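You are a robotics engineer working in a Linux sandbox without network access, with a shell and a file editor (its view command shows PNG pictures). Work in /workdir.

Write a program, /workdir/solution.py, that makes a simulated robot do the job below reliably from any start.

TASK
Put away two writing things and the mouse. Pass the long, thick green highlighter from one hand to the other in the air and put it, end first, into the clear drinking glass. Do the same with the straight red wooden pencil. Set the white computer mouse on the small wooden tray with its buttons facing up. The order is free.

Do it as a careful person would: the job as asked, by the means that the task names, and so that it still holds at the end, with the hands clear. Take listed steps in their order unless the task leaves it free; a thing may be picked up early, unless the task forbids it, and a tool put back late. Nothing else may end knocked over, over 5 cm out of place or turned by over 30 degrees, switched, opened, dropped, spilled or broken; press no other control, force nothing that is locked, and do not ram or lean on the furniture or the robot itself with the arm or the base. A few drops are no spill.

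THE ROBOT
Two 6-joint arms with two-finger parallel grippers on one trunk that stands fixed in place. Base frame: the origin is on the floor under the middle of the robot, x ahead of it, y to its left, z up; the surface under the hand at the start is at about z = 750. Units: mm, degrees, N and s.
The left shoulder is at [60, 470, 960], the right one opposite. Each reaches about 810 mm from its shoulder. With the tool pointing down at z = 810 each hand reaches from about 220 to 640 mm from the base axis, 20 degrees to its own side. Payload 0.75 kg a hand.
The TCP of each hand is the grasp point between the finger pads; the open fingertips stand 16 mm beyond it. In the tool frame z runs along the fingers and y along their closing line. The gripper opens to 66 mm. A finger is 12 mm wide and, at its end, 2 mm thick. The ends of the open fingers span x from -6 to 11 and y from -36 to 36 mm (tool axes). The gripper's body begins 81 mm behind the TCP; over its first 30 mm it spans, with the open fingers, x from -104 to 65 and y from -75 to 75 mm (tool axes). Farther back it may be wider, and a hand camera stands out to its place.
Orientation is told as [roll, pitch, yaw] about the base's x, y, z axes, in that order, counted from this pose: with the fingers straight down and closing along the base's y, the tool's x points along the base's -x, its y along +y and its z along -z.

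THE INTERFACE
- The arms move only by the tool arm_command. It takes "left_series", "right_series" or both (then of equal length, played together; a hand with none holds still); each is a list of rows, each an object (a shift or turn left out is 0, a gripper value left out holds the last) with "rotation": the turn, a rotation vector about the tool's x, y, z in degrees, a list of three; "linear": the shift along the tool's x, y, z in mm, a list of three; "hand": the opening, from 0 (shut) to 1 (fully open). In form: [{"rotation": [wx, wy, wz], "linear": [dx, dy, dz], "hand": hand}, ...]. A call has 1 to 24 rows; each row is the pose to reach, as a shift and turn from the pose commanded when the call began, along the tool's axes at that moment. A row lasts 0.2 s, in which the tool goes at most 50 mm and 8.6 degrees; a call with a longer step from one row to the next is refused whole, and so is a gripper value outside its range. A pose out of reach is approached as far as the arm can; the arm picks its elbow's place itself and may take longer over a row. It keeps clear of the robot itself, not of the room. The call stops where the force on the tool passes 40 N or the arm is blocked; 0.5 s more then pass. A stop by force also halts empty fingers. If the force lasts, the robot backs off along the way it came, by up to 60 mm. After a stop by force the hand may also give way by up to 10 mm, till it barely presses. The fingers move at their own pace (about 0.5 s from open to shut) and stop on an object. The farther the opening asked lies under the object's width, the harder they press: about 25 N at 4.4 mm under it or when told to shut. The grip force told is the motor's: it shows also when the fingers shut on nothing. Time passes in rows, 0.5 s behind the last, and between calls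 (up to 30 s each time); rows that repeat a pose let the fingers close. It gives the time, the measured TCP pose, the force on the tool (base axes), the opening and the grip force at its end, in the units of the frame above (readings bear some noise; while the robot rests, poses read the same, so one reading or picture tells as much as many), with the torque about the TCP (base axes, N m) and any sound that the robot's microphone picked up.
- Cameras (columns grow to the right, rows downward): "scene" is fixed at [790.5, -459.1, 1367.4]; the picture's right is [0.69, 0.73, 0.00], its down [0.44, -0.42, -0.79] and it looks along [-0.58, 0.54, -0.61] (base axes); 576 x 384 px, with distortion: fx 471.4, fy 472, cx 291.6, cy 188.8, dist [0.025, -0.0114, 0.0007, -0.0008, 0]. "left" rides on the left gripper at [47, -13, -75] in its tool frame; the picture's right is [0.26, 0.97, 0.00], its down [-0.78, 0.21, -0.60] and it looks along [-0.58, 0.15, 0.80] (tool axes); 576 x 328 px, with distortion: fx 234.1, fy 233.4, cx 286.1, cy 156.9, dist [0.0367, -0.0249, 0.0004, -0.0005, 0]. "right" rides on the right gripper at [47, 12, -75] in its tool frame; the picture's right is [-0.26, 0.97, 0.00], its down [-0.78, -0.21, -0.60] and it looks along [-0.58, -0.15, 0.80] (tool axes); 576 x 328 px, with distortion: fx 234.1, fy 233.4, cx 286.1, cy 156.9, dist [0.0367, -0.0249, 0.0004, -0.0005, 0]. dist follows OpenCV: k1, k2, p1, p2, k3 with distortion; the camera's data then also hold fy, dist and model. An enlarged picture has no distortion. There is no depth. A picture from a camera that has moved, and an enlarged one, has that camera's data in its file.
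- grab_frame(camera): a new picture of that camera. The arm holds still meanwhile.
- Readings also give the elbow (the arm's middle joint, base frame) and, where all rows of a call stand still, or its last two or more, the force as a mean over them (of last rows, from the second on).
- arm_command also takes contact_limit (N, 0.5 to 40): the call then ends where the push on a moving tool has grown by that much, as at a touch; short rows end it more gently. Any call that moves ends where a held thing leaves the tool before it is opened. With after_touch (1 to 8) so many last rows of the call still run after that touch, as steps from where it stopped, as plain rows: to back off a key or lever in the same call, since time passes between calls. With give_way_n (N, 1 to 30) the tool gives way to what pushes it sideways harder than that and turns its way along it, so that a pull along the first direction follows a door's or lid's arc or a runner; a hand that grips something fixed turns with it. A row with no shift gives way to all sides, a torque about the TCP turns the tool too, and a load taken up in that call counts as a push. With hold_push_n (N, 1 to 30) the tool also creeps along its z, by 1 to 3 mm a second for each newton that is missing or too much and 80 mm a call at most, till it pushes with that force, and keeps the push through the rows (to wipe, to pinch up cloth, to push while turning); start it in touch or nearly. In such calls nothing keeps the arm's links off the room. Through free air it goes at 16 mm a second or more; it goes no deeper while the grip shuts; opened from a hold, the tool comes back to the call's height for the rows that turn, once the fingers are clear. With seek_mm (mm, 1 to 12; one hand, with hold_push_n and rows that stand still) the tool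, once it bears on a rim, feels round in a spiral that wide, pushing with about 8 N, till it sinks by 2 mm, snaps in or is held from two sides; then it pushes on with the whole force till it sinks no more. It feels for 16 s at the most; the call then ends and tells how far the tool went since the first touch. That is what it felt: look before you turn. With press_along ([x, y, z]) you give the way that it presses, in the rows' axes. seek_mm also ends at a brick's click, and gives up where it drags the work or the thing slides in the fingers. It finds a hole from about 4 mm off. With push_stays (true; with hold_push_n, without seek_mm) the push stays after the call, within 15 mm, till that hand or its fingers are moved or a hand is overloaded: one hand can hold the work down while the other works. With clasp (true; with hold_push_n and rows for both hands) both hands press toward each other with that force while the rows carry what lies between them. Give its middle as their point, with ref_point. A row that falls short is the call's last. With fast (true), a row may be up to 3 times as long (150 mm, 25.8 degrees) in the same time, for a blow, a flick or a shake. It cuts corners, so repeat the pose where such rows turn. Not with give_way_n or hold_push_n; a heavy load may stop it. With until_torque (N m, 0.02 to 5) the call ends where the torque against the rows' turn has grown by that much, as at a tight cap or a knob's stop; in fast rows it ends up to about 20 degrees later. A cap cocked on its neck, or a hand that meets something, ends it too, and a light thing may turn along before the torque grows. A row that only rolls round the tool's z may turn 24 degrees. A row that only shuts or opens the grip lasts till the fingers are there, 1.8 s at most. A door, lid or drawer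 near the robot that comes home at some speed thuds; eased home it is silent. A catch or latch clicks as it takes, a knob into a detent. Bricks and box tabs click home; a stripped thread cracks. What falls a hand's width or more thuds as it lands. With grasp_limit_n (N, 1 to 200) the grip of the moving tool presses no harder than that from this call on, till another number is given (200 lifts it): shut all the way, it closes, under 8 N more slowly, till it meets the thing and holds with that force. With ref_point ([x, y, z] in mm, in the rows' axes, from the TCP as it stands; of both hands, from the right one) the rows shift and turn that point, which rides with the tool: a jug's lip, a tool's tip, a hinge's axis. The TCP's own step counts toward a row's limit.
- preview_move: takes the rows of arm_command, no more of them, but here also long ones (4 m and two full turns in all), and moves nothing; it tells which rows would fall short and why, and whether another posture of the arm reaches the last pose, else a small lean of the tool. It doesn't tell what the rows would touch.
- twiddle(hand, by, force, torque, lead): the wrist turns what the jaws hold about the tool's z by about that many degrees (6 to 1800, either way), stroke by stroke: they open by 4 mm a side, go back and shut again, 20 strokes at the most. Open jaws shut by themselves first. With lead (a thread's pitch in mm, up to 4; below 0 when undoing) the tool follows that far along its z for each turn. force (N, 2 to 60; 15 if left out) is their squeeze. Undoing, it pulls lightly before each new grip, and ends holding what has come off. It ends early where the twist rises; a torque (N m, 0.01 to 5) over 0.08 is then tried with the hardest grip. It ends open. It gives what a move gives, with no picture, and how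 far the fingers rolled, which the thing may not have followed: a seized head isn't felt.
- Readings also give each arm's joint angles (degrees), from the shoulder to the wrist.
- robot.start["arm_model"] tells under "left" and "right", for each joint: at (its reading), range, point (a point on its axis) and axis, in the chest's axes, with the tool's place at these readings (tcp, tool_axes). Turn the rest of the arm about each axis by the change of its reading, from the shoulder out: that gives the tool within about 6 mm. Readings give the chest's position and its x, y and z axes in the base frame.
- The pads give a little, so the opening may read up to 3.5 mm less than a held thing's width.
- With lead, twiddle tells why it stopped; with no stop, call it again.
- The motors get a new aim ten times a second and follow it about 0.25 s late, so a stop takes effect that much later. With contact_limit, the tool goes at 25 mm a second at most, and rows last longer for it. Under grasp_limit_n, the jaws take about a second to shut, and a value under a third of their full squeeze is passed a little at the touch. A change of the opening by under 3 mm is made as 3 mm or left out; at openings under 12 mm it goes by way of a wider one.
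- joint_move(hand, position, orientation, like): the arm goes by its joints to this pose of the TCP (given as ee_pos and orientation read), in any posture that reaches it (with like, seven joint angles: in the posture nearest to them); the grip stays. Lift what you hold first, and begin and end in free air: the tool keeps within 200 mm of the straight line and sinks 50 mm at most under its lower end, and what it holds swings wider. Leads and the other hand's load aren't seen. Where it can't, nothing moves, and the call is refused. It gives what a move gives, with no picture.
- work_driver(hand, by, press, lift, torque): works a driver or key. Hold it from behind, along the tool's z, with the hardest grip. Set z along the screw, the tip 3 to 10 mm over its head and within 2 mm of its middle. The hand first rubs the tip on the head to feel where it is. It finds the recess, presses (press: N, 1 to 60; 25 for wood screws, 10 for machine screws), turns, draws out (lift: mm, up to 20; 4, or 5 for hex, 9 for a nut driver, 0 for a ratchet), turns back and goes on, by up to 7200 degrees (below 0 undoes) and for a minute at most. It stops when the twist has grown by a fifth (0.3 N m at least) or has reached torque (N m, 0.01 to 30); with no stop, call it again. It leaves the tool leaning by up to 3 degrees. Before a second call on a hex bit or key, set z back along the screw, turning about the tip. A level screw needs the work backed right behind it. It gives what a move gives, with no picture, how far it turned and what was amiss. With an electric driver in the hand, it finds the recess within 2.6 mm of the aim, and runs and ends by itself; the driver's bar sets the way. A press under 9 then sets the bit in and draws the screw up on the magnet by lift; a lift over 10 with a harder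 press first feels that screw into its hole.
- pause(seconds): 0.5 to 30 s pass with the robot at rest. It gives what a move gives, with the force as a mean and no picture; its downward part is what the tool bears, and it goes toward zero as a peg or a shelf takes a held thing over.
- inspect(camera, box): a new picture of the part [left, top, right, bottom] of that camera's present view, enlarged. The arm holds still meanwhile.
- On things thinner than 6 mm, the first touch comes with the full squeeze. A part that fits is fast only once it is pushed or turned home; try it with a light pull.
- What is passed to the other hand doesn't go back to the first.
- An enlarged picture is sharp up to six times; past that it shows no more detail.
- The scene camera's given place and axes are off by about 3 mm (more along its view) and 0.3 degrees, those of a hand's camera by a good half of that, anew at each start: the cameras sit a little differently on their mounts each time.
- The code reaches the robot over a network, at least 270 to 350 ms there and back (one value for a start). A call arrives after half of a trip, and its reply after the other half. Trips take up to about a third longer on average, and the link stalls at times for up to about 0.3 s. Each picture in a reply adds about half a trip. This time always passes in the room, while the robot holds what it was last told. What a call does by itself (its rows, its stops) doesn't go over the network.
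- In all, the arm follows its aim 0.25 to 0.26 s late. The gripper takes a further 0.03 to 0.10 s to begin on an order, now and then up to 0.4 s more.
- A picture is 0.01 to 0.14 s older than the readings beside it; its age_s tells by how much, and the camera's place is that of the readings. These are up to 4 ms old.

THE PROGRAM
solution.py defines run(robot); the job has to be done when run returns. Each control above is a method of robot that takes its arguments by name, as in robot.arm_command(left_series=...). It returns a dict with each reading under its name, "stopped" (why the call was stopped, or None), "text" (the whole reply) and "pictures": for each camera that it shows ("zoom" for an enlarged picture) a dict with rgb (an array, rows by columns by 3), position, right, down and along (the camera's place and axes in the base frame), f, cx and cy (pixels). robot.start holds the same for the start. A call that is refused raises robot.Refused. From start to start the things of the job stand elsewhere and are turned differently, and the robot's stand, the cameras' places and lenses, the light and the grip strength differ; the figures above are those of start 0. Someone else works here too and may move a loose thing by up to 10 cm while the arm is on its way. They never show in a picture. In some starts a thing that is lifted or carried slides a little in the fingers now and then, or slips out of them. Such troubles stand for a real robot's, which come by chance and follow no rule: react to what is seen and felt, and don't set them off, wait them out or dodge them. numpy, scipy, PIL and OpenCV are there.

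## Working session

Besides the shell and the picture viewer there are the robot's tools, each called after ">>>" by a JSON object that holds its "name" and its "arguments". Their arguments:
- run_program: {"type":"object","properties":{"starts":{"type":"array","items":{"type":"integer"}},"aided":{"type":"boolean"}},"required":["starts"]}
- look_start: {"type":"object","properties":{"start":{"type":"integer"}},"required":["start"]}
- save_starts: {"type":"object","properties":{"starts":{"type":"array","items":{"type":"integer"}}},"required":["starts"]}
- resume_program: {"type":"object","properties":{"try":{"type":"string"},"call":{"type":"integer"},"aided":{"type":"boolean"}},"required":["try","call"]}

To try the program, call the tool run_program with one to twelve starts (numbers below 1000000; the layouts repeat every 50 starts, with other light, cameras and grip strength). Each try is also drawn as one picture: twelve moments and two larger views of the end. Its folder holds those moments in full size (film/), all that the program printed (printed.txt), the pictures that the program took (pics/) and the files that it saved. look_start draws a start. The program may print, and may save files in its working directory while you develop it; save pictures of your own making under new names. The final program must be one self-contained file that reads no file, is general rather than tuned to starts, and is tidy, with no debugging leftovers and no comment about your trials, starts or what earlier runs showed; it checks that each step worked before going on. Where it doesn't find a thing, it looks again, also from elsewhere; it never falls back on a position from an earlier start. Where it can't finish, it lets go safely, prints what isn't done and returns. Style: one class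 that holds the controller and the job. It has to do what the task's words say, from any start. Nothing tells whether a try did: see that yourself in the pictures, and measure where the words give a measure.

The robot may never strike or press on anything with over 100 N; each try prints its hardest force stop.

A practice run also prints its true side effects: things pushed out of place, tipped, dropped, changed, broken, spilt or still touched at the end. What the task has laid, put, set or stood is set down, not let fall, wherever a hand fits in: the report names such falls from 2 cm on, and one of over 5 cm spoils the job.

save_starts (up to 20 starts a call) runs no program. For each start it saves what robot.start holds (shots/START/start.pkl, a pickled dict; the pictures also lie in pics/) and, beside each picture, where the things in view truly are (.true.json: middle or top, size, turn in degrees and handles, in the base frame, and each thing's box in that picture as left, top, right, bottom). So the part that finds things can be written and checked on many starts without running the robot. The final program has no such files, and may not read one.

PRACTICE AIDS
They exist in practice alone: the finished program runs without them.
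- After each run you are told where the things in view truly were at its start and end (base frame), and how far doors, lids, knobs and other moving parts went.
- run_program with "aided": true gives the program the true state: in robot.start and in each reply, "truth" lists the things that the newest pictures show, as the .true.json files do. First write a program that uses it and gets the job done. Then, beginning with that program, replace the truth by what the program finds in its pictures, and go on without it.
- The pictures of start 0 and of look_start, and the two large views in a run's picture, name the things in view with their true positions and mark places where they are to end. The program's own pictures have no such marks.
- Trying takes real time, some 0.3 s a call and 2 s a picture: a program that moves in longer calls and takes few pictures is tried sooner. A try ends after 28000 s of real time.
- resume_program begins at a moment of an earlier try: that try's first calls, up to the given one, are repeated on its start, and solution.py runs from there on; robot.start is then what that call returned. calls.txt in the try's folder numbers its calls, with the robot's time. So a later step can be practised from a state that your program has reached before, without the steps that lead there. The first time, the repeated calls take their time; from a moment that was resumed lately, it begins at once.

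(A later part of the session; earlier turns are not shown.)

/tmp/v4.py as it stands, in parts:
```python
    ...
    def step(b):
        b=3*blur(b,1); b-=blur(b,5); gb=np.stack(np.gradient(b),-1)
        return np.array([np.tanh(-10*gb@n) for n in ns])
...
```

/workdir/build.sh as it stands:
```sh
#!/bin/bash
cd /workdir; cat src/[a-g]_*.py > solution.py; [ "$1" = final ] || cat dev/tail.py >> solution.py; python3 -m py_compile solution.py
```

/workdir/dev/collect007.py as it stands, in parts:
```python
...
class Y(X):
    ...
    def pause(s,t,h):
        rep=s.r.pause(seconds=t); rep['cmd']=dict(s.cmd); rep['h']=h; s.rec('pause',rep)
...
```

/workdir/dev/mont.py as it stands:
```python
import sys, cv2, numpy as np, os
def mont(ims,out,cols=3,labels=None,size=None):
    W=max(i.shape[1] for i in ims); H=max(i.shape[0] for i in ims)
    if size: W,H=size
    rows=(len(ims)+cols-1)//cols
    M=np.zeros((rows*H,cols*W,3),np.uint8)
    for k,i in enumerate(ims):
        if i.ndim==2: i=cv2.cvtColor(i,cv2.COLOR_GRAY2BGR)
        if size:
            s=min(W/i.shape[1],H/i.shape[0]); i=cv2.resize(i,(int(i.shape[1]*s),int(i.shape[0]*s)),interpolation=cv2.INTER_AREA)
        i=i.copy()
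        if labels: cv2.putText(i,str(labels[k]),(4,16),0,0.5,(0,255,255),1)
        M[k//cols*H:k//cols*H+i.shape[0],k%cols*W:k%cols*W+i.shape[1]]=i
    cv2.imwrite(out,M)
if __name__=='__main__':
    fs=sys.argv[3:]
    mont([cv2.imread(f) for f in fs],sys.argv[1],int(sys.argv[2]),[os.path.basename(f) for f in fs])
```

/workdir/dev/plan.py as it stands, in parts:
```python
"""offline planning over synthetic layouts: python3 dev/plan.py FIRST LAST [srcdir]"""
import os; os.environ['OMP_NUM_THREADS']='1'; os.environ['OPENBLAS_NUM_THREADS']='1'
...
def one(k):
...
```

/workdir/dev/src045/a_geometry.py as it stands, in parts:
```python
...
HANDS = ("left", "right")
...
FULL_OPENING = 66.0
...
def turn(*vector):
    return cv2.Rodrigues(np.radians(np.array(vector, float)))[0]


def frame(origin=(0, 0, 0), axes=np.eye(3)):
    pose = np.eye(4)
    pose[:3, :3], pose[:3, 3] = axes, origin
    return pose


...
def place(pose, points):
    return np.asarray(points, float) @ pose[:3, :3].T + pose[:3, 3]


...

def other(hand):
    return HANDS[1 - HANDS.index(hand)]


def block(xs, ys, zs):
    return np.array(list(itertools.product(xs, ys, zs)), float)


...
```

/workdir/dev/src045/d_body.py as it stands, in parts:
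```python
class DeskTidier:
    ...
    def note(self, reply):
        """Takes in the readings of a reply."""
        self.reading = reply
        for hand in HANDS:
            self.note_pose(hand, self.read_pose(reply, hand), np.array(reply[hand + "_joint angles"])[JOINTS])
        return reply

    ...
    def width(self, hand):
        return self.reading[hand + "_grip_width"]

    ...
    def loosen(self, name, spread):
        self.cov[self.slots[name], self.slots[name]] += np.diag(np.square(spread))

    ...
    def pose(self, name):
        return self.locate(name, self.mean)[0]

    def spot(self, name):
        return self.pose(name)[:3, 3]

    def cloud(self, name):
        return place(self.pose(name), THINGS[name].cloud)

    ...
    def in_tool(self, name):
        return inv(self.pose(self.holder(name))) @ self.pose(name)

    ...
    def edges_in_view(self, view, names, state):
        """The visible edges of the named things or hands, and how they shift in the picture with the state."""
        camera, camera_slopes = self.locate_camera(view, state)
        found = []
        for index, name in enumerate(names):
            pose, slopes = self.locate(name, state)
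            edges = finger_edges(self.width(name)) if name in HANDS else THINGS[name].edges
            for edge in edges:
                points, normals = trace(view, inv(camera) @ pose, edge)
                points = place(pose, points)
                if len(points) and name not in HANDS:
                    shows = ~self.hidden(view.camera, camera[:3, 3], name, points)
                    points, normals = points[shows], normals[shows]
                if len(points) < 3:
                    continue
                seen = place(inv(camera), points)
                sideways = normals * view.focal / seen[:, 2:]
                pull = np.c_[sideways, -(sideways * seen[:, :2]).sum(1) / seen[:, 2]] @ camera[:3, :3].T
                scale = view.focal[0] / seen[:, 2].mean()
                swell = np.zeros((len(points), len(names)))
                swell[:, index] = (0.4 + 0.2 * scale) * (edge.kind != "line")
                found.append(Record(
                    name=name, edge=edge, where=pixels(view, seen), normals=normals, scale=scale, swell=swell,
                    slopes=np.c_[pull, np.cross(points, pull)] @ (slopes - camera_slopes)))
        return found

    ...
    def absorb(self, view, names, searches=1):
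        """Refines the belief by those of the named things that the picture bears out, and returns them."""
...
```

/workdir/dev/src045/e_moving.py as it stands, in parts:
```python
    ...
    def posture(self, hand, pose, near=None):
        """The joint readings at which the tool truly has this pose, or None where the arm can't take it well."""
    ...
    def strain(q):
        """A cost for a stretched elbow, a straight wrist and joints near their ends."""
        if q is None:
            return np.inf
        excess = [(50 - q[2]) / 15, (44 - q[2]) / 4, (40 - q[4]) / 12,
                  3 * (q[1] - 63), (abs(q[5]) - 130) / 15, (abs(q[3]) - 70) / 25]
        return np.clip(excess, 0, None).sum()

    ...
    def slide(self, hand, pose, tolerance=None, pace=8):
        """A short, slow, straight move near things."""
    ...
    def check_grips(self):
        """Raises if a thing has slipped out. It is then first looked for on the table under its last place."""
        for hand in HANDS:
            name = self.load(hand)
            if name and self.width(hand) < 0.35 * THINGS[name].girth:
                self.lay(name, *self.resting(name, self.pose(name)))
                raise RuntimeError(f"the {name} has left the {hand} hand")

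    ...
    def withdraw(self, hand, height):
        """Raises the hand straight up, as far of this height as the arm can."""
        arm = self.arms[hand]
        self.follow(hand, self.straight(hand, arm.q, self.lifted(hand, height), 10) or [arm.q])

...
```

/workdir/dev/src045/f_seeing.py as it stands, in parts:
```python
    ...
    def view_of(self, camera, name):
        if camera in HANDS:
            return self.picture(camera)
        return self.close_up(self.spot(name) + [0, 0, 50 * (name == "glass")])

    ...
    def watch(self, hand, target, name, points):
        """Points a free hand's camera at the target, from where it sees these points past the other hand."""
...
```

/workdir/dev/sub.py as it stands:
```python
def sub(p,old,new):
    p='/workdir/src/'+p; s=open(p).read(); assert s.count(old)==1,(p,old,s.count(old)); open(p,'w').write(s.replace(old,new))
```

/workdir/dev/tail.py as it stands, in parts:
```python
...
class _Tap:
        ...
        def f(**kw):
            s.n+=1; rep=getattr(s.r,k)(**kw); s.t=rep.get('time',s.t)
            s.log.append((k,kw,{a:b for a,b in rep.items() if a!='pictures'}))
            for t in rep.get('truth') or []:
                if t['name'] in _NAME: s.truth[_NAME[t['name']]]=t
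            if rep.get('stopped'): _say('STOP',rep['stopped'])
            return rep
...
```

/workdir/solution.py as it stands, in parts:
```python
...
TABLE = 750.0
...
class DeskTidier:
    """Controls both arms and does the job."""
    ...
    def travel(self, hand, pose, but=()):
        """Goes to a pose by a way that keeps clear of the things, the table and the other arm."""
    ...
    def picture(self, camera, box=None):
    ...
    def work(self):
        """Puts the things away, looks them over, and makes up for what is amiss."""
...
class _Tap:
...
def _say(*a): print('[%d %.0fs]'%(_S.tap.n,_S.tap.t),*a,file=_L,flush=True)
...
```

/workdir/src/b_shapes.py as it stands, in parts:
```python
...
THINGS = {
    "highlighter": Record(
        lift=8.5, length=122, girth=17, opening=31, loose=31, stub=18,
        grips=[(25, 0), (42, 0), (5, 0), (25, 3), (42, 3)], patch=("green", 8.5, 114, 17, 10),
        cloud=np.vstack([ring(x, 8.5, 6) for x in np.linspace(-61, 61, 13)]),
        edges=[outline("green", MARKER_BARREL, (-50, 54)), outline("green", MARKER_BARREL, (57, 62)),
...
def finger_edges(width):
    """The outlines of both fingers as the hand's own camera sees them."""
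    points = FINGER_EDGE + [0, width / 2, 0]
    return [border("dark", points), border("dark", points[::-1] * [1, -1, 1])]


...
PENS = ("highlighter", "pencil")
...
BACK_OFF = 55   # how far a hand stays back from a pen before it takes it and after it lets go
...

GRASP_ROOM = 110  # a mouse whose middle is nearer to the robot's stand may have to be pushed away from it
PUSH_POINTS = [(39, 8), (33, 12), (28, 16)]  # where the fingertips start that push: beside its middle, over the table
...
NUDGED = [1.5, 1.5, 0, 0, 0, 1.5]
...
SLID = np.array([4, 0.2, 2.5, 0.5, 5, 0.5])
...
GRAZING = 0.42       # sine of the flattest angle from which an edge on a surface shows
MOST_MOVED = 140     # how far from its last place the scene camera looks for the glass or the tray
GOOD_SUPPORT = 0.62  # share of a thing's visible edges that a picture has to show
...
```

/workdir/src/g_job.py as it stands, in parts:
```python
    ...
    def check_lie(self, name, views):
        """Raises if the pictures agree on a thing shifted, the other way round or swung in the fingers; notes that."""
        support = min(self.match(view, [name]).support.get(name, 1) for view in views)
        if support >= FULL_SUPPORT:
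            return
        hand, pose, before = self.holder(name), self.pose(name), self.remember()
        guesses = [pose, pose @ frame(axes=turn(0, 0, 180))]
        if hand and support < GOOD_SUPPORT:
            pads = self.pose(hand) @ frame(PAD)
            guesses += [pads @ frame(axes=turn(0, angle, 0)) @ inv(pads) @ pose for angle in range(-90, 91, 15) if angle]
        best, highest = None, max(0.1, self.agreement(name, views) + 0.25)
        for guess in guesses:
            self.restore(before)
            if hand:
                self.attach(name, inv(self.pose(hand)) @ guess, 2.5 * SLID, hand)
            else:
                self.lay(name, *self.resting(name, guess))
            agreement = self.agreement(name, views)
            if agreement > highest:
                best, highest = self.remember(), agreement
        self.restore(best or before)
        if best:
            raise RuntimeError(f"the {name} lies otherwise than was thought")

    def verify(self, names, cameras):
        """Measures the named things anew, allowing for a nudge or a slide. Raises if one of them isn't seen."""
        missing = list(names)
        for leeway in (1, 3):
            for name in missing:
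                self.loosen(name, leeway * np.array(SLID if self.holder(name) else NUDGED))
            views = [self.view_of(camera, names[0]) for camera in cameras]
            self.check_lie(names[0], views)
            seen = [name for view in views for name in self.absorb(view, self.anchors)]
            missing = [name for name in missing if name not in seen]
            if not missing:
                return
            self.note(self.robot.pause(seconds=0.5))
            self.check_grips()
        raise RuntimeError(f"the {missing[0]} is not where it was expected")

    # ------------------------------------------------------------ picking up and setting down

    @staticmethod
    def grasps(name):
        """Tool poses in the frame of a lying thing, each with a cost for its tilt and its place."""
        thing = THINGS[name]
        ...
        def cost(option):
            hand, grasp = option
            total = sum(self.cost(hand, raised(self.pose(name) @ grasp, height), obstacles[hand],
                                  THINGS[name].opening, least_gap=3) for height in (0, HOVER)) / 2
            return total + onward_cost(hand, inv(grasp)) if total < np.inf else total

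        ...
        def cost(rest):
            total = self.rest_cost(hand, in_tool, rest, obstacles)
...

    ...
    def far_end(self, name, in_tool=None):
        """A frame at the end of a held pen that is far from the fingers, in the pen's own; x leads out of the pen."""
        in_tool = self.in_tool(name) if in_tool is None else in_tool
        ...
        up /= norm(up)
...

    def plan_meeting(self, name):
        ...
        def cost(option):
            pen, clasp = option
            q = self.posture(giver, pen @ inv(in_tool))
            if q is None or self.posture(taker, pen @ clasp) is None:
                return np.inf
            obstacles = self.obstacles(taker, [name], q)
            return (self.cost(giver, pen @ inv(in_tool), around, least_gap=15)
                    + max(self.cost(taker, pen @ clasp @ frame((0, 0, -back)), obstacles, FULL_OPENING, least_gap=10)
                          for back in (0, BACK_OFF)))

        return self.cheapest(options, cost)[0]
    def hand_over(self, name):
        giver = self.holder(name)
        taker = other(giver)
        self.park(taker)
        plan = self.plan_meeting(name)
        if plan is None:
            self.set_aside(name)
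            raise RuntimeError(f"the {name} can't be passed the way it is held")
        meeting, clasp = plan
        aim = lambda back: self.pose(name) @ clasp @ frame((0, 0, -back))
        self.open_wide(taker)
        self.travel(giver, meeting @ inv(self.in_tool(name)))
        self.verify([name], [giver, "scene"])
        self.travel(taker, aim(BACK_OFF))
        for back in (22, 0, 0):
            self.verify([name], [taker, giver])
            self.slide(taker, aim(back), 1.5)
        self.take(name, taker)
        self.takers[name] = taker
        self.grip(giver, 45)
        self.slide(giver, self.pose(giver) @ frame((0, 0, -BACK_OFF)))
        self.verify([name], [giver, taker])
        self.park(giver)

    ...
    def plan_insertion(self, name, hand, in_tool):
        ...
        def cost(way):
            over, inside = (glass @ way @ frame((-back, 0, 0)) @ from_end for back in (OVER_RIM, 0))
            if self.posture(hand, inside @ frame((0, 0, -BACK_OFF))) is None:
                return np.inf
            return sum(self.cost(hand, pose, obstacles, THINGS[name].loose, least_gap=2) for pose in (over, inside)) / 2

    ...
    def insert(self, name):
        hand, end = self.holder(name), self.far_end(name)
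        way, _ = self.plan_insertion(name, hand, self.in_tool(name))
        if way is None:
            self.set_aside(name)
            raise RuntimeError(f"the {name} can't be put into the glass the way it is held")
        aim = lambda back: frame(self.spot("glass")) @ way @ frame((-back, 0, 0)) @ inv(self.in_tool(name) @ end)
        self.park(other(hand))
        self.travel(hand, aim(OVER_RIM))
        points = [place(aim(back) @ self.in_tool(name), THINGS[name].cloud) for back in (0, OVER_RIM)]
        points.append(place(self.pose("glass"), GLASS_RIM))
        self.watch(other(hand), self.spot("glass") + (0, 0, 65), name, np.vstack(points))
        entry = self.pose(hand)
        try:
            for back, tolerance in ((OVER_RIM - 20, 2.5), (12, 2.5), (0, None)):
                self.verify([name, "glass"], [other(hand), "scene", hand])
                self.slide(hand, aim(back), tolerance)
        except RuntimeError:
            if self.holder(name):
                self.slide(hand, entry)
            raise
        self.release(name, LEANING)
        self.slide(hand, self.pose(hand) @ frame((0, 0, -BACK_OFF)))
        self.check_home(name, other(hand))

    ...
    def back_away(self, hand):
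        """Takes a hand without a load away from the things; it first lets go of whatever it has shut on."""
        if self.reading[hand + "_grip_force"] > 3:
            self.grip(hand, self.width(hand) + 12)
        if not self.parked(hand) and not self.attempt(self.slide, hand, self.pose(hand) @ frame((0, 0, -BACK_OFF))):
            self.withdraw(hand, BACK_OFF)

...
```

```bash
cd /workdir && awk -F'[][ ]' '$2>=216 && $2<=325' runs/046_start520/dbg.txt | grep -v "DONE\|adopt.*False" | cut -c1-150 | grep -E "high|!!|grip|attach" | head -60; cd runs/046_start520; python3 ../../dev/mont.py /tmp/m.png 2 $(ls fit_173.jpg fit_178.jpg fit_179.jpg fit_190.jpg fit_191.jpg fit_199.jpg 2>/dev/null)
```

```text
[228 381s]   see left sur 1 high 0.07 REJ
[231 385s]   see left sur 1 high 0.08 REJ
[232 389s]   !! verify [] the highlighter is not where it was expected
[232 389s]   !! hand_over ['highlighter'] the highlighter is not where it was expected
[240 401s]   see left sur 1 high 0.11 REJ
[243 405s]   see left sur 1 high 0.22 REJ
[244 409s]   !! verify [] the highlighter is not where it was expected
[244 409s]   !! hand_over ['highlighter'] the highlighter is not where it was expected
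[249 425s] grip left 31 -> 30.7 0.1
[257 441s] grip left 66.0 -> 65.7 0.1
[260 448s] grip left 22 -> 22.3 0.1
[267 459s] grip left 0 -> 6.2 32.6
[267 459s]   attach pencil left [-21.7   0.    8.6] [-0.99, -0.0, -0.17]
[269 462s]   !! verify [] the pencil lies otherwise than was thought
[269 462s]   !! pick ['pencil'] the pencil lies otherwise than was thought
[273 470s]   see left sur 1 high 1.00[-0.4  0.4  0.5] penc 1.00[ 0.3  0.1 -0.6]
[277 481s]   see right sur 3 high 1.00[1.5 0.9 0.2] penc 0.82[10.1  0.8  8.9]
[277 481s]   see left sur 0 high 1.00[-0.1 -0.  -0.1] penc 1.00[-0.1  0.1 -0.1]
[281 487s]   see right sur 1 high 1.00[0.6 0.3 0.3] penc 0.93[ 0.6 -0.2 -0.1]
[281 487s]   see left sur 0 high 1.00[-0. -0.  0.] penc 1.00[ 0. -0.  0.]
[288 498s]   see right sur 1 high 1.00[ 0.4  0.2 -0. ] penc 0.98[ 0.1  0.2 -0.6]
[288 498s]   see left sur 0 high 1.00[ 0.1 -0.1  0. ] penc 1.00[ 0.1 -0.1  0. ]
[291 506s] grip right 0 -> 6.2 33.0
[291 506s]   attach pencil right [43.   0.  49.7] [0.71, -0.0, 0.7]
[292 507s] grip left 45 -> 45.3 0.1
[295 510s]   see left sur 1 glas 0.81[-0.1  0.1 -0.2] high 1.00[0.2 0.4 0.1] mous 0.83[ 0.1 -0.  -0.6] penc 1.00[0.8 0.5 0.3] tray 1.00[ 0.1 -0.  -0.6
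[295 510s]   see right sur 2 high 1.00[-0.4 -0.2  0.1] penc 1.00[-0.3  1.1  0.2]
[300 530s] grip left 66.0 -> 66.0 0.1
[314 550s] grip right 24 -> 24.2 0.1
[323 566s]   see scene sur 0 high 0.99[-0.6 -0.5 -0. ] tray 1.00[-0. -0. -0.]
```

View /tmp/m.png

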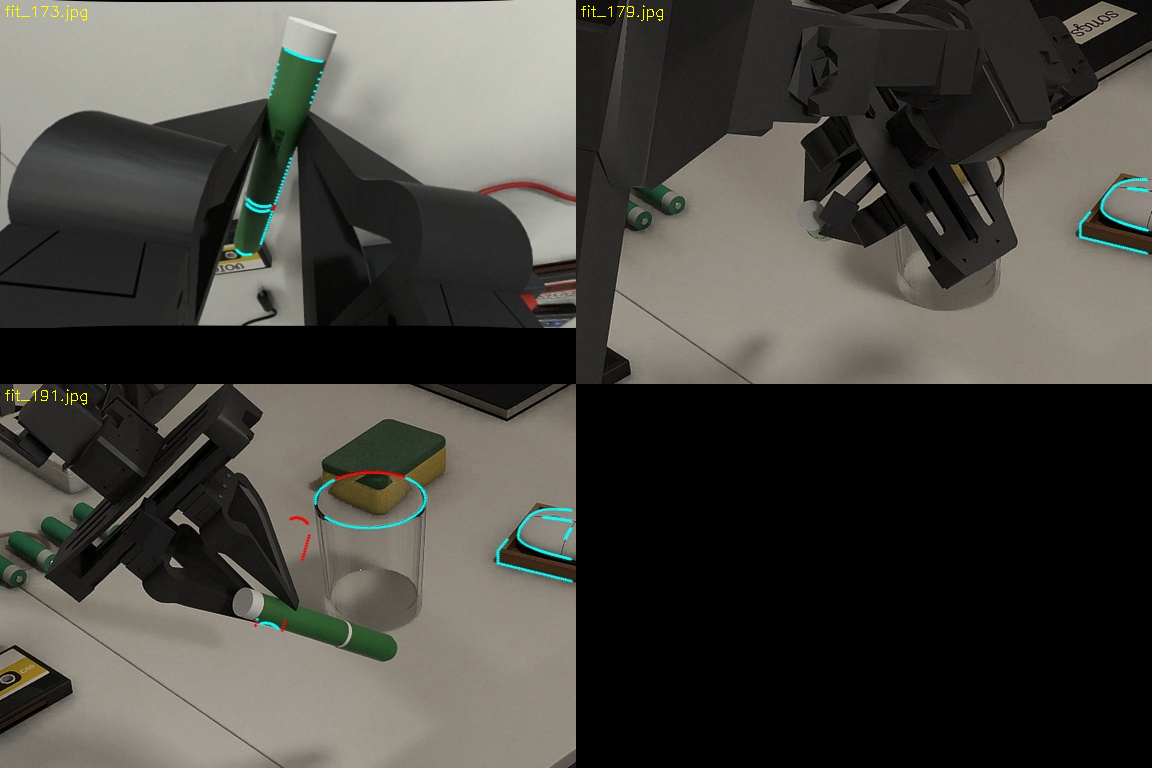

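```bash
cd /workdir/runs/046_start520; ls pics | grep png | sed -n '1,400p' | tr '\n' ' ' | cut -c1-2500; echo; sed -n '173,192p' calls.txt | cut -c1-110; ls ../../dev
```

```text
000_left.png 000_right.png 000_scene.png 003_scene.png 004_zoom.png 005_zoom.png 006_zoom.png 007_zoom.png 008_zoom.png 009_zoom.png 010_zoom.png 012_zoom.png 013_zoom.png 016_left.png 019_left.png 022_left.png 026_left.png 030_left.png 033_left.png 037_right.png 040_right.png 043_right.png 047_right.png 051_right.png 054_right.png 057_scene.png 058_zoom.png 059_zoom.png 060_zoom.png 061_zoom.png 062_scene.png 063_zoom.png 064_zoom.png 065_zoom.png 066_zoom.png 067_scene.png 069_left.png 072_left.png 074_left.png 075_zoom.png 076_scene.png 077_zoom.png 078_zoom.png 079_zoom.png 080_zoom.png 083_zoom.png 084_zoom.png 085_zoom.png 086_zoom.png 087_scene.png 089_right.png 090_zoom.png 091_zoom.png 094_right.png 100_right.png 103_right.png 109_right.png 110_zoom.png 111_scene.png 114_right.png 115_zoom.png 119_right.png 120_zoom.png 125_right.png 126_zoom.png 127_scene.png 128_zoom.png 129_zoom.png 130_scene.png 131_zoom.png 132_zoom.png 133_zoom.png 134_zoom.png 136_zoom.png 137_scene.png 138_zoom.png 139_zoom.png 140_zoom.png 141_zoom.png 142_scene.png 144_left.png 146_left.png 150_left.png 155_left.png 166_zoom.png 167_zoom.png 168_scene.png 169_zoom.png 170_zoom.png 171_zoom.png 172_zoom.png 173_zoom.png 174_scene.png 175_zoom.png 176_zoom.png 177_zoom.png 178_zoom.png 179_scene.png 182_left.png 184_left.png 189_left.png 193_left.png 199_left.png 200_zoom.png 204_left.png 205_zoom.png 208_left.png 209_zoom.png 211_zoom.png 212_scene.png 214_zoom.png 217_left.png 218_zoom.png 221_left.png 222_zoom.png 224_zoom.png 227_left.png 228_zoom.png 231_left.png 232_zoom.png 234_zoom.png 235_scene.png 237_zoom.png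 239_left.png 240_zoom.png 242_left.png 243_zoom.png 245_zoom.png 246_scene.png 248_zoom.png 249_scene.png 250_scene.png 253_right.png 256_left.png 257_zoom.png 259_left.png 260_zoom.png 263_zoom.png 264_scene.png 265_zoom.png 267_zoom.png 269_left.png 270_zoom.png 272_left.png 273_zoom.png 282_zoom.png 283_scene.png 286_zoom.png 287_zoom.png 290_left.png 293_left.png 296_left.png 301_left.png 302_zoom.png 304_left.png 305_zoom.png 309_right.png 310_left.png 313_right.png 314_left.png 320_right.png 321_left.png 328_left.png 329_right.png 337_left.png 338_zoom.png 339_right.png 341_left.png 342_zoom.png 343_right.png 345_left.png 346_zoom.png 347_right.png 351_left.png 356_zoom.png 357_zoom.png 358_zoom.png 359_zoom.png 362_left.png 366_left.png 371_left.png 377_left.png 378_zoom.png 379_scene.png 383_left.png 384_zoom.png 387_right.png 388_left.png 391_right

173 284.2 s grab_frame
174 284.9 s inspect
175 287.6 s arm_command
176 292.4 s arm_command
177 294.0 s arm_command
178 294.4 s grab_frame
179 294.9 s inspect
180 297.7 s pause
181 298.1 s grab_frame
182 298.7 s inspect
183 301.4 s pause
184 301.8 s inspect
185 302.5 s grab_frame
186 306.9 s arm_command
187 307.2 s inspect
188 313.2 s arm_command
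189 316.4 s arm_command
190 316.8 s grab_frame
191 317.3 s inspect
192 321.2 s pause
_src.py
a.png
b.png
b1.py
b2.py
base.py
c.py
cal.pkl
calsnap.py
caltest.py
caltest2.py
cand.py
cand2.py
carry.py
collect007.py
cs.py
dist.py
drop_mouse.py
drop_mouse2.py
drop_pen.py
edge.py
err0.pkl
err4.pkl
fing.py
fr2.py
fric.py
g1.py
k1.py
k2.py
k3.py
kin.py
lagdata.py
lay.py
lib.py
m0.png
m18.png
m9.png
mcases.py
mexp.py
mont.py
moved.py
mshow.py
mtest.py
off.py
ortho.py
p1.py
p2.py
p3.py
parktest.py
phantoms.py
plan.py
plan1.py
plan2.py
plan3.py
plan4.py
probe.py
probe_b.pkl
probe_fit.py
probe_fit2.py
replay.py
s.py
shape.py
slips.py
snap.py
sol_017.py
src013
src019
src022
src027
src030
src032
src034
src036
src044
src045
statesnap.py
sub.py
summ.py
swing.py
swing_test.py
t.py
t1.py
t2.py
t3.py
t4.py
t5.py
t6.py
t7.py
tail.py
tedge.py
tr.py
tr2.py
tr3.py
tr4.py
trunk.py
trunk2.py
vis.py
votes.py
white.py
```

```bash
cd /workdir; cat dev/swing_test.py; cat dev/replay.py | head -60; cd runs/046_start520/pics; python3 ../../../dev/mont.py /tmp/m.png 2 204_left.png 217_left.png 227_left.png 256_left.png
```

```text
# makes the belief of the held pens wrong, as after a swing
def run(robot):
    _S.tap=_Tap(robot); job=DeskTidier(_S.tap)
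    rng=np.random.default_rng(int(abs(robot.start['left_ee_pos'][0])*10)+1)
    order=list(PENS); rng.shuffle(order); stages=dict(zip(order,('pick','passed')))
    def corrupt(name,angle):
        a=job.anchors[name]; a.rest=frame(axes=turn(0,angle,0))@a.rest; _say('NOTE swing',name,angle); stages[name]=None
    grasps=job.grasps
    def g(name):
        if stages.get(name)!='pick': yield from grasps(name); return
        thing=THINGS[name]; corners=block((-6,6),(-thing.opening/2-2,thing.opening/2+2),[0])
        for flip,pitch in itertools.product((0,180),(-42,42)):
            axes=turn(0,0,flip)@turn(0,pitch,0)@DOWN; x=25 if flip else -25
            if axes[0,2]*x>0: continue
            tips=np.array([x,0,0])+axes[:,2]*((corners@axes[2]).max()-thing.lift)/axes[2,2]
            yield 0,frame(tips-axes@(PAD[0],0,FINGERTIP),axes)
        for c,p in grasps(name): yield c+8,p
    job.grasps=g
    pick=job.pick
    def p(name,hand,grasp):
        pick(name,hand,grasp)
        if stages.get(name)=='pick':
            t=job.in_tool(name); corrupt(name,np.degrees(np.arctan(t[2,0]/t[0,0])))
    job.pick=p
    ho=job.hand_over
    def h(name):
        ho(name)
        if stages.get(name)=='passed': corrupt(name,rng.choice([-40,40]))
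    job.hand_over=h
    job.put_mouse=lambda:job.done.add('mouse')
    ch=job.check_home
    job.check_home=lambda n,c: None if n=='mouse' else ch(n,c)
    try:
        job.work()
    except Exception:
        _say(traceback.format_exc()); print(traceback.format_exc()[-600:])
    pickle.dump(_S.tap.log,open('log.pkl','wb'))
"""replay.py RUN SRCDIR : replays a run with the source that made it and saves the state before each absorb/adopt"""
import sys,glob,json,pickle,copy,os,numpy as np
from PIL import Image
def load_pic(f):
    p=json.load(open(f[:-4]+'.json')); p['rgb']=np.array(Image.open(f).convert('RGB')); return p
if __name__=='__main__':
    src=''.join(open(f).read() for f in sorted(glob.glob(sys.argv[2]+'/[a-g]_*.py'))); exec(src)
    class Refused(Exception): pass
    class End(BaseException): pass
    class Fake:
        def __init__(s,d):
            s.log=pickle.load(open(d+'/log.pkl','rb')); s.start=s.log[0][2]; s.n=0; s.Refused=Refused
            s.files=[f for f in sorted(glob.glob(d+'/pics/*.png')) if '/000_' not in f]; s.k=0; s.truth=None
        def __getattr__(s,k):
            def f(**kw):
                s.n+=1
                if s.n>=len(s.log) or s.log[s.n][0]!=k: raise End(f'{s.n} {k}')
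                r=dict(s.log[s.n][2])
                if k in('grab_frame','inspect'):
                    s.file=s.files[s.k]; s.k+=1; r['pictures']={'zoom' if k=='inspect' else kw['camera']:load_pic(s.file)}; s.truth=r.get('truth')
                return r
            return f
    for d in sorted(glob.glob(f'/workdir/runs/{int(sys.argv[1]):03d}_start*')):
        R=Fake(d); job=DeskTidier(R); cases=[]
        orig=DeskTidier.absorb
        def absorb(view,names,job=job):
            cases.append(dict(n=R.n,file=R.file,camera=view.camera,names=list(names),truth=R.truth,
                state=copy.deepcopy({k:v for k,v in vars(job).items() if k in('arms','mean','cov','anchors','slots','done','takers')}),
                reading={k:v for k,v in job.reading.items() if 'grip' in k}))
            return orig(job,view,names)
        job.absorb=absorb
        try: job.work()
        except End as e: print('diverged',e)
        print(d,len(cases),R.n,len(R.log)); pickle.dump(cases,open('cases/'+os.path.basename(d)+'.pkl','wb'))
```

View /tmp/m.png

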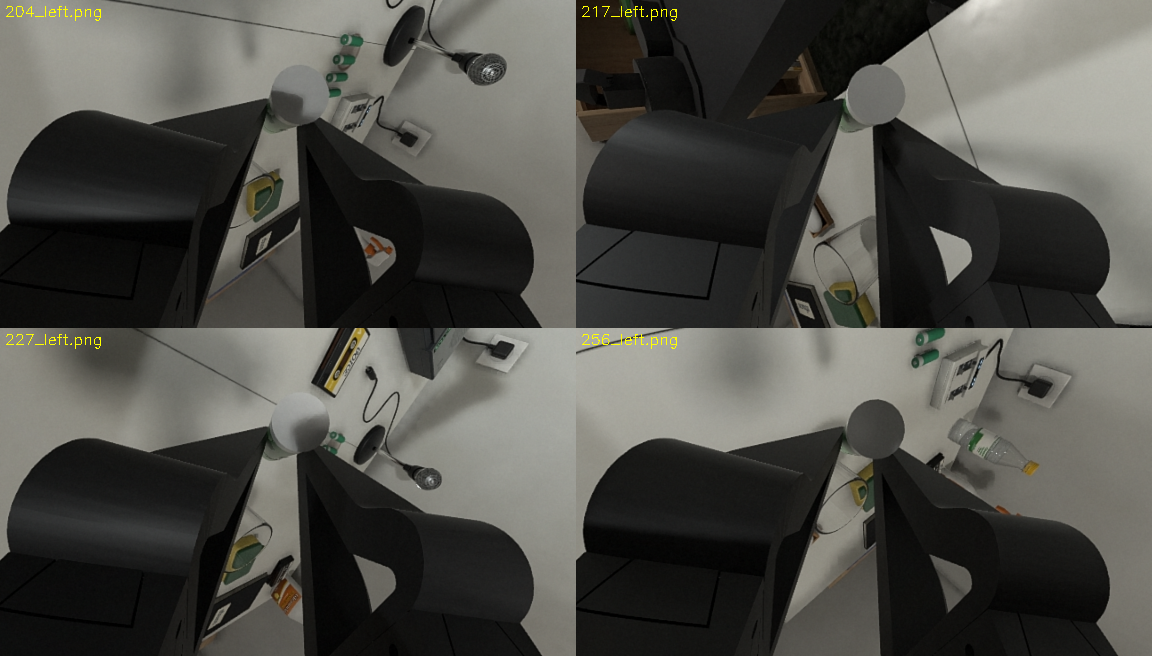

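```bash
cd /workdir && cat > /tmp/e.py <<'EOF'
import sys; sys.path.insert(0,'dev')
from sub import sub
sub('g_job.py','''            guesses += [pads @ frame(axes=turn(0, angle, 0)) @ inv(pads) @ pose for angle in range(-90, 91, 15) if angle]
''','''            guesses += [pads @ frame(axes=turn(0, angle, 0)) @ inv(pads) @ pose for angle in SWINGS]
''')
sub('b_shapes.py','''GRASP_ROOM =''','''SWINGS = [angle for angle in range(-90, 91, 15) if angle]  # by which a thing may have turned in the fingers
GRASP_ROOM =''')
sub('d_body.py','''            edges = finger_edges(self.width(name)) if name in HANDS else THINGS[name].edges
            for edge in edges:
''','''            eye = place(inv(pose), camera[:3, 3])
            if name in PENS and norm(eye[1:]) < END_ON * abs(eye[0]):
                continue
            for edge in finger_edges(self.width(name)) if name in HANDS else THINGS[name].edges:
''')
sub('b_shapes.py','''MOST_MOVED =''','''END_ON = 0.22        # tangent of the flattest angle from which the sides of a pen show
MOST_MOVED =''')
s=open('src/g_job.py').read()
old=s[s.index("    def verify"):s.index("    # ------------------------------------------------------------ picking up")]
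new='''    def verify(self, names, cameras):
        """Measures the named things anew, allowing for a nudge or a slide. Raises if one of them isn't seen."""
        missing, first, holder = list(names), names[0], self.holder(names[0])
        for leeway in (1, 3):
            if leeway > 1 and holder and first in missing and other(holder) not in cameras:
                hanging = self.spot(holder) - block([0], [0], range(30, 101, 2))
                self.watch(other(holder), self.spot(holder), first, np.vstack([self.cloud(first), hanging]))
                cameras = [*cameras, other(holder)]
            for name in missing:
                self.loosen(name, leeway * np.array(SLID if self.holder(name) else NUDGED))
            views = [self.view_of(camera, first) for camera in cameras]
            self.check_lie(first, views)
            seen = [name for view in views for name in self.absorb(view, self.anchors)]
            missing = [name for name in missing if name not in seen]
            if not missing:
                return
            self.note(self.robot.pause(seconds=0.5))
            self.check_grips()
        raise RuntimeError(f"the {missing[0]} is not where it was expected")

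'''
sub('g_job.py',old,new)
EOF
python3 /tmp/e.py && ./build.sh && cat > dev/swingplan.py <<'EOF'
import sys,os
sys.argv=[sys.argv[0],sys.argv[1],sys.argv[2]]
src=open('dev/plan.py').read().split("if __name__")[0]
exec(src)
Base=Job
class Job(Base):
    def swing(s,name,stage):
        if stage==STAGE and name in PENS and name not in s.__dict__.setdefault('swung',[]):
            s.swung.append(name); a=s.anchors[name]; t=s.in_tool(name); e=(t@s.far_end(name))[:3,0]
            ang=min((ANG,-ANG),key=lambda x:-(turn(0,x,0)@e)[2]) if stage=='pick' else ANG*np.sign(e[0])
            a.rest=frame(axes=turn(0,ang,0))@a.rest
    def hand_over(s,n):
        if STAGE=='pick' and n not in s.__dict__.get('swung',[]):
            h=s.holder(n); s.withdraw(h,100); s.swing(n,'pick')
        super().hand_over(n); s.swing(n,'passed')
    def put_mouse(s): s.done.add('mouse')
def go(a):
    global STAGE,ANG
    k,STAGE,ANG=a
    return a,one(k)
if __name__=='__main__':
    with Pool(2) as p:
        for st,an in [('pick',30),('pick',45),('pick',60),('pick',75),('pick',90),('passed',-20),('passed',-45),('passed',20),('passed',45)]:
            res=p.map(go,[(k,st,an) for k in range(int(sys.argv[1]),int(sys.argv[2]))])
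            print(st,an,'done',sum(r[1][-1].startswith('All') for a,r in res),'/',len(res),'aside',sum(len(r[2]) for a,r in res),{m for a,r in res for m in r[1][:-1]},flush=True)
EOF
timeout 560 python3 dev/swingplan.py 0 8
```

```text
pick 30 done 8 / 8 aside 0 set()
pick 45 done 8 / 8 aside 0 {"the left hand can't get there in a straight line"}
pick 60 done 8 / 8 aside 0 {"the left hand can't get there in a straight line"}
pick 75 done 8 / 8 aside 0 {"the left hand can't get there in a straight line"}
pick 90 done 8 / 8 aside 0 {'the left hand has no clear way', "the left hand can't get there in a straight line"}
passed -20 done 8 / 8 aside 0 set()
passed -45 done 8 / 8 aside 0 set()
passed 20 done 8 / 8 aside 0 set()
passed 45 done 8 / 8 aside 0 set()
```

```bash
cd /workdir && cat > /tmp/sp.py <<'EOF'
import sys,traceback
sys.argv=['x','0','8']
exec(open('dev/swingplan.py').read().split("if __name__=='__main__':\n    with Pool(2) as p:\n        for st")[0])
def attempt(s,step,*a):
    try: step(*a); return True
    except RuntimeError as e:
        tb=traceback.extract_tb(e.__traceback__); print(e,[f.name for f in tb],[f.lineno for f in tb],s.arms['left'].q.round(),file=sys.stderr); return False
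Job.attempt=attempt
for an in (45,60,90):
  for k in range(8): go((k,'pick',an))
EOF
timeout 560 python3 /tmp/sp.py; cat src/[a-g]_*.py | grep -n "self.slide(giver\|self.slide(taker\|self.park(giver"
```

```text
1525:            self.slide(taker, aim(back), 1.5)
1529:        self.slide(giver, self.pose(giver) @ frame((0, 0, -BACK_OFF)))
1531:        self.park(giver)the left hand can't get there in a straight line ['attempt', 'put_pen', 'hand_over', 'hand_over', 'slide'] [5, 1602, 15, 1529, 933] [ 27.  59.  50.  39. 116. -81.]
the left hand can't get there in a straight line ['attempt', 'slide'] [5, 933] [ 27.  59.  50.  39. 116. -81.]
the left hand can't get there in a straight line ['attempt', 'put_pen', 'hand_over', 'hand_over', 'slide'] [5, 1602, 15, 1529, 933] [ 19.  59.  55.  56. 113. -85.]
the left hand can't get there in a straight line ['attempt', 'slide'] [5, 933] [ 19.  59.  55.  56. 113. -85.]
the left hand can't get there in a straight line ['attempt', 'put_pen', 'hand_over', 'hand_over', 'slide'] [5, 1602, 15, 1529, 933] [ 20.  59.  55.  49. 115. -82.]
the left hand can't get there in a straight line ['attempt', 'slide'] [5, 933] [ 20.  59.  55.  49. 115. -82.]
the left hand can't get there in a straight line ['attempt', 'put_pen', 'hand_over', 'hand_over', 'slide'] [5, 1602, 15, 1529, 933] [ 17.  61.  55.  79. 111. -74.]
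the left hand can't get there in a straight line ['attempt', 'slide'] [5, 933] [ 17.  61.  55.  79. 111. -74.]
the left hand can't get there in a straight line ['attempt', 'put_pen', 'hand_over', 'hand_over', 'slide'] [5, 1602, 15, 1529, 933] [ 18.  61.  54.  78. 113. -73.]
the left hand can't get there in a straight line ['attempt', 'slide'] [5, 933] [ 18.  61.  54.  78. 113. -73.]
the left hand can't get there in a straight line ['attempt', 'put_pen', 'hand_over', 'hand_over', 'slide'] [5, 1602, 15, 1529, 933] [ 19.  62.  56.  78. 108. -74.]
the left hand can't get there in a straight line ['attempt', 'slide'] [5, 933] [ 19.  62.  56.  78. 108. -74.]
the left hand has no clear way ['attempt', 'put_pen', 'hand_over', 'hand_over', 'park', 'travel'] [5, 1602, 15, 1531, 995, 970] [ 12.  65.  55.  76. 111. -81.]
the left hand can't get there in a straight line ['attempt', 'slide'] [5, 933] [ 12.  65.  55.  76. 111. -81.]
the left hand can't get there in a straight line ['attempt', 'put_pen', 'hand_over', 'hand_over', 'slide'] [5, 1602, 15, 1529, 933] [ 26.  63.  61.  84. 103. -77.]
the left hand can't get there in a straight line ['attempt', 'slide'] [5, 933] [ 26.  63.  61.  84. 103. -77.]
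the left hand has no clear way ['attempt', 'put_pen', 'hand_over', 'hand_over', 'park', 'travel'] [5, 1602, 15, 1531, 995, 970] [ 13.  66.  54.  78. 114. -75.]
the left hand can't get there in a straight line ['attempt', 'slide'] [5, 933] [ 13.  66.  54.  78. 114. -75.]
```

```bash
cd /workdir && cat > /tmp/e.py <<'EOF'
import sys; sys.path.insert(0,'dev')
from sub import sub
sub('a_geometry.py','''def other(hand):''','''def backed(tool, distance):
    """The tool's pose drawn back along its fingers."""
    return tool @ frame((0, 0, -distance))


def other(hand):''')
sub('g_job.py','''            q = self.posture(giver, pen @ inv(in_tool))
            if q is None or self.posture(taker, pen @ clasp) is None:
                return np.inf
            obstacles = self.obstacles(taker, [name], q)
            return (self.cost(giver, pen @ inv(in_tool), around, least_gap=15)
                    + max(self.cost(taker, pen @ clasp @ frame((0, 0, -back)), obstacles, FULL_OPENING, least_gap=10)
                          for back in (0, BACK_OFF)))
''','''            giving, taking = pen @ inv(in_tool), pen @ clasp
            q = self.posture(giver, giving)
            if q is None or self.posture(taker, taking) is None:
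                return np.inf
            obstacles = self.obstacles(taker, [name], q)
            return (self.cost(giver, giving, around, least_gap=15)
                    + self.strain(self.posture(giver, backed(giving, BACK_OFF + 10), q)) / 4
                    + max(self.cost(taker, backed(taking, back), obstacles, FULL_OPENING, least_gap=10)
                          for back in (0, BACK_OFF)))
''')
sub('g_job.py',"aim = lambda back: self.pose(name) @ clasp @ frame((0, 0, -back))","aim = lambda back: backed(self.pose(name) @ clasp, back)")
sub('g_job.py',"self.slide(giver, self.pose(giver) @ frame((0, 0, -BACK_OFF)))","self.slide(giver, backed(self.pose(giver), BACK_OFF))")
sub('g_job.py',"self.posture(hand, inside @ frame((0, 0, -BACK_OFF)))","self.posture(hand, backed(inside, BACK_OFF))")
sub('g_job.py',"        self.slide(hand, self.pose(hand) @ frame((0, 0, -BACK_OFF)))","        self.slide(hand, backed(self.pose(hand), BACK_OFF))")
sub('g_job.py',"self.attempt(self.slide, hand, self.pose(hand) @ frame((0, 0, -BACK_OFF)))","self.attempt(self.slide, hand, backed(self.pose(hand), BACK_OFF))")
EOF
python3 /tmp/e.py && ./build.sh && timeout 570 python3 dev/swingplan.py 0 8
```

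```text
pick 30 done 8 / 8 aside 0 set()
pick 45 done 8 / 8 aside 0 set()
pick 60 done 8 / 8 aside 0 set()
pick 75 done 8 / 8 aside 0 set()
pick 90 done 8 / 8 aside 0 set()
passed -20 done 8 / 8 aside 0 set()
passed -45 done 8 / 8 aside 0 set()
passed 20 done 8 / 8 aside 0 set()
passed 45 done 8 / 8 aside 0 set()
```

```bash
cd /workdir && timeout 570 python3 dev/plan.py 0 80
```

```text
2  ['aside mouse'] mouse z 38 x 91 cpu 4  250.0
1  ['aside mouse'] mouse z 47 x 26 cpu 8  250.0
13  ['aside mouse'] mouse z 38 x 39 cpu 4  300
27  ['aside mouse'] mouse z 38 x 73 cpu 6  300.0
38  ['push'] mouse z 36 x 80 cpu 6  200.0
46  ['aside mouse'] mouse z 38 x 76 cpu 5  300
52  ['aside mouse', 'aside mouse'] mouse z 47 x 53 cpu 8  250
54  ['aside mouse'] mouse z 38 x 71 cpu 5  250
56  ['aside mouse'] mouse z 38 x 77 cpu 4  300
64  [] mouse z 151 x 114 cpu 15 {'highlighter': [480, 200, 129], 'pencil': [385, 238, -126], 'mouse': [501, -8, 20], 'tray': [427, -269, 21], 'glass': [514, -109, 67]} 300
73  ['aside mouse'] mouse z 48 x 106 cpu 5  250
78  ['aside mouse'] mouse z 49 x 15 cpu 6  250
80 done 80 high 1 aside 11 cpu 4.2375
```

```bash
cd /workdir && cat > dev/swing_real.py <<'EOF'

# lets the held pens swing for real, by pushing their far end down with the other hand's shut fingers
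def run(robot):
    _S.tap=_Tap(robot); job=DeskTidier(_S.tap)
    rng=np.random.default_rng(int(abs(robot.start['left_ee_pos'][0])*10)+1)
    swung=set()
    pick=job.pick
    def p(name,hands,cost):
        pick(name,hands,cost)
        if name in swung: return
        swung.add(name); hand=job.holder(name)
        job.travel(hand,frame((job.inland-10,170*np.sign(job.arms[hand].shoulder[1]),TABLE+170),job.pose(hand)[:3,:3]))
        R=job.robot; w=job.width(hand)
        for lim in (2,1):
            job.note(R.arm_command(**{hand+'_series':[{'hand':0}]*4},grasp_limit_n=lim)); _say('NOTE limit',lim,job.width(hand),job.reading[hand+'_grip_force'])
            job.picture(hand)
        job.note(R.arm_command(**{hand+'_series':[{'hand':0,'linear':[0,0,z]} for z in (12,0,12,0,12,0,0)]})); _say('NOTE shake',job.width(hand),job.reading[hand+'_grip_force'])
        job.picture(hand)
        job.note(R.arm_command(**{hand+'_series':[{'hand':0}]*4},grasp_limit_n=200)); _say('NOTE firm',job.width(hand),job.reading[hand+'_grip_force'])
        job.picture(hand)
    job.pick=p
    job.put_mouse=lambda:job.done.add('mouse')
    ch=job.check_home
    job.check_home=lambda n,c: None if n=='mouse' else ch(n,c)
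    try:
        job.work()
    except Exception:
        _say(traceback.format_exc()); print(traceback.format_exc()[-600:])
    pickle.dump(_S.tap.log,open('log.pkl','wb'))
EOF
./build.sh; cat dev/swing_real.py >> solution.py
```

```text
(no output)
```

>>> {"name": "run_program", "arguments": {"starts": [520,606]}}

```text
start 520: the program ran to its end; ended at 573 s after 322 calls; force stops 0; side effects: none; picture: runs/047_start520/film.png
truly, at the start (base frame, mm): highlighter middle [447.0, 237.0, 758.0], turned -27.0 degrees; drinking glass middle [471.0, -56.0, 796.0], turned 110.0 degrees; pencil middle [277.0, 283.0, 754.0], turned 104.0 degrees; computer mouse middle [361.0, -5.0, 761.0], turned 0.0 degrees; wooden tray middle [394.0, -281.0, 756.0], turned -160.0 degrees; scroll wheel middle [361.0, 23.0, 763.0], turned to -0.0 degrees (shut 0.0, open 360.0); main mouse button middle [347.0, 28.0, 761.0], slid to -0.0 (shut 0.0, open 1.0); menu mouse button middle [374.0, 28.0, 761.0], slid to -0.0 (shut 0.0, open 1.0); patch lead plug middle [531.0, 257.0, 755.0], turned -11.0 degrees; recorder stop key middle [605.0, 276.0, 806.0], slid to -0.0 (shut 0.0, open 3.0); recorder forward key middle [605.0, 303.0, 806.0], slid to -0.0 (shut 0.0, open 3.0); recorder rewind key middle [605.0, 330.0, 806.0], slid to -0.0 (shut 0.0, open 3.0); cassette middle [565.0, 150.0, 756.0], turned -87.0 degrees; recorder play key middle [605.0, 357.0, 806.0], slid to -0.0 (shut 0.0, open 3.0); recorder record key middle [605.0, 384.0, 806.0], slid to -0.0 (shut 0.0, open 3.0); patch lead middle [543.0, 379.0, 753.0]
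truly, at the end (base frame, mm): highlighter middle [467.0, -46.0, 816.0], turned 150.0 degrees; drinking glass middle [471.0, -56.0, 796.0], turned 110.0 degrees; pencil middle [448.0, -51.0, 830.0], turned -27.0 degrees; computer mouse middle [361.0, -5.0, 761.0], turned 0.0 degrees; wooden tray middle [394.0, -281.0, 756.0], turned -160.0 degrees; scroll wheel middle [361.0, 23.0, 763.0], turned to -0.0 degrees (shut 0.0, open 360.0); menu mouse button middle [374.0, 28.0, 761.0], slid to -0.0 (shut 0.0, open 1.0); main mouse button middle [347.0, 28.0, 761.0], slid to -0.0 (shut 0.0, open 1.0); sponge middle [590.0, -250.0, 766.0]; rechargeable battery middle [700.0, -40.0, 757.0], turned -90.0 degrees; rechargeable battery middle [700.0, -10.0, 757.0], turned -90.0 degrees; cassette middle [565.0, 150.0, 756.0], turned -87.0 degrees; rechargeable battery middle [700.0, 20.0, 757.0], turned -90.0 degrees; rechargeable battery middle [700.0, 50.0, 757.0], turned -90.0 degrees; right spring contact middle [785.0, -124.0, 776.0], slid to -0.0 (shut 0.0, open 3.0); left spring contact middle [785.0, -76.0, 776.0], slid to -0.0 (shut 0.0, open 3.0)
truly, parts that move: scroll wheel turns from 0 (shut) to 360 (open) degrees: -0 at the start, -0 to -0 on the way, -0 at the end; main mouse button slides from 0 (shut) to 1 (open) mm: -0 at the start, -0 to -0 on the way, -0 at the end; menu mouse button slides from 0 (shut) to 1 (open) mm: -0 at the start, -0 to -0 on the way, -0 at the end; recorder stop key slides from 0 (shut) to 3 (open) mm: -0 at the start, -0 to -0 on the way, -0 at the end; recorder forward key slides from 0 (shut) to 3 (open) mm: -0 at the start, -0 to -0 on the way, -0 at the end; recorder rewind key slides from 0 (shut) to 3 (open) mm: -0 at the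 start, -0 to -0 on the way, -0 at the end; recorder play key slides from 0 (shut) to 3 (open) mm: -0 at the start, -0 to -0 on the way, -0 at the end; recorder record key slides from 0 (shut) to 3 (open) mm: -0 at the start, -0 to -0 on the way, -0 at the end
the highlighter has left the left hand
the pencil is not where it was expected
All three things are put away.

start 606: the program ran to its end; ended at 453 s after 223 calls; force stops 0; side effects: none; picture: runs/047_start606/film.png
truly, at the start (base frame, mm): highlighter middle [500.0, 137.0, 758.0], turned -81.0 degrees; drinking glass middle [531.0, -4.0, 796.0], turned 138.0 degrees; pencil middle [377.0, 206.0, 754.0], turned -156.0 degrees; computer mouse middle [367.0, -9.0, 761.0], turned 89.0 degrees; wooden tray middle [432.0, -125.0, 756.0], turned -176.0 degrees; main mouse button middle [334.0, -22.0, 761.0], slid to -0.0 (shut 0.0, open 1.0); scroll wheel middle [339.0, -9.0, 763.0], turned to -0.0 degrees (shut 0.0, open 360.0); menu mouse button middle [334.0, 5.0, 761.0], slid to -0.0 (shut 0.0, open 1.0); sponge middle [640.0, -250.0, 766.0]
truly, at the end (base frame, mm): highlighter middle [516.0, -6.0, 819.0], turned -179.0 degrees; drinking glass middle [531.0, -4.0, 796.0], turned 138.0 degrees; pencil middle [507.0, 6.0, 833.0], turned -177.0 degrees; computer mouse middle [367.0, -9.0, 761.0], turned 89.0 degrees; wooden tray middle [432.0, -125.0, 756.0], turned -176.0 degrees
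truly, parts that move: main mouse button slides from 0 (shut) to 1 (open) mm: -0 at the start, -0 to -0 on the way, -0 at the end; scroll wheel turns from 0 (shut) to 360 (open) degrees: -0 at the start, -0 to -0 on the way, -0 at the end; menu mouse button slides from 0 (shut) to 1 (open) mm: -0 at the start, -0 to -0 on the way, -0 at the end; recorder stop key slides from 0 (shut) to 3 (open) mm: -0 at the start, -0 to -0 on the way, -0 at the end; recorder forward key slides from 0 (shut) to 3 (open) mm: -0 at the start, -0 to -0 on the way, -0 at the end; recorder rewind key slides from 0 (shut) to 3 (open) mm: -0 at the start, -0 to -0 on the way, -0 at the end; recorder play key slides from 0 (shut) to 3 (open) mm: -0 at the start, -0 to -0 on the way, -0 at the end; recorder record key slides from 0 (shut) to 3 (open) mm: -0 at the start, -0 to -0 on the way, -0 at the end
All three things are put away.
```

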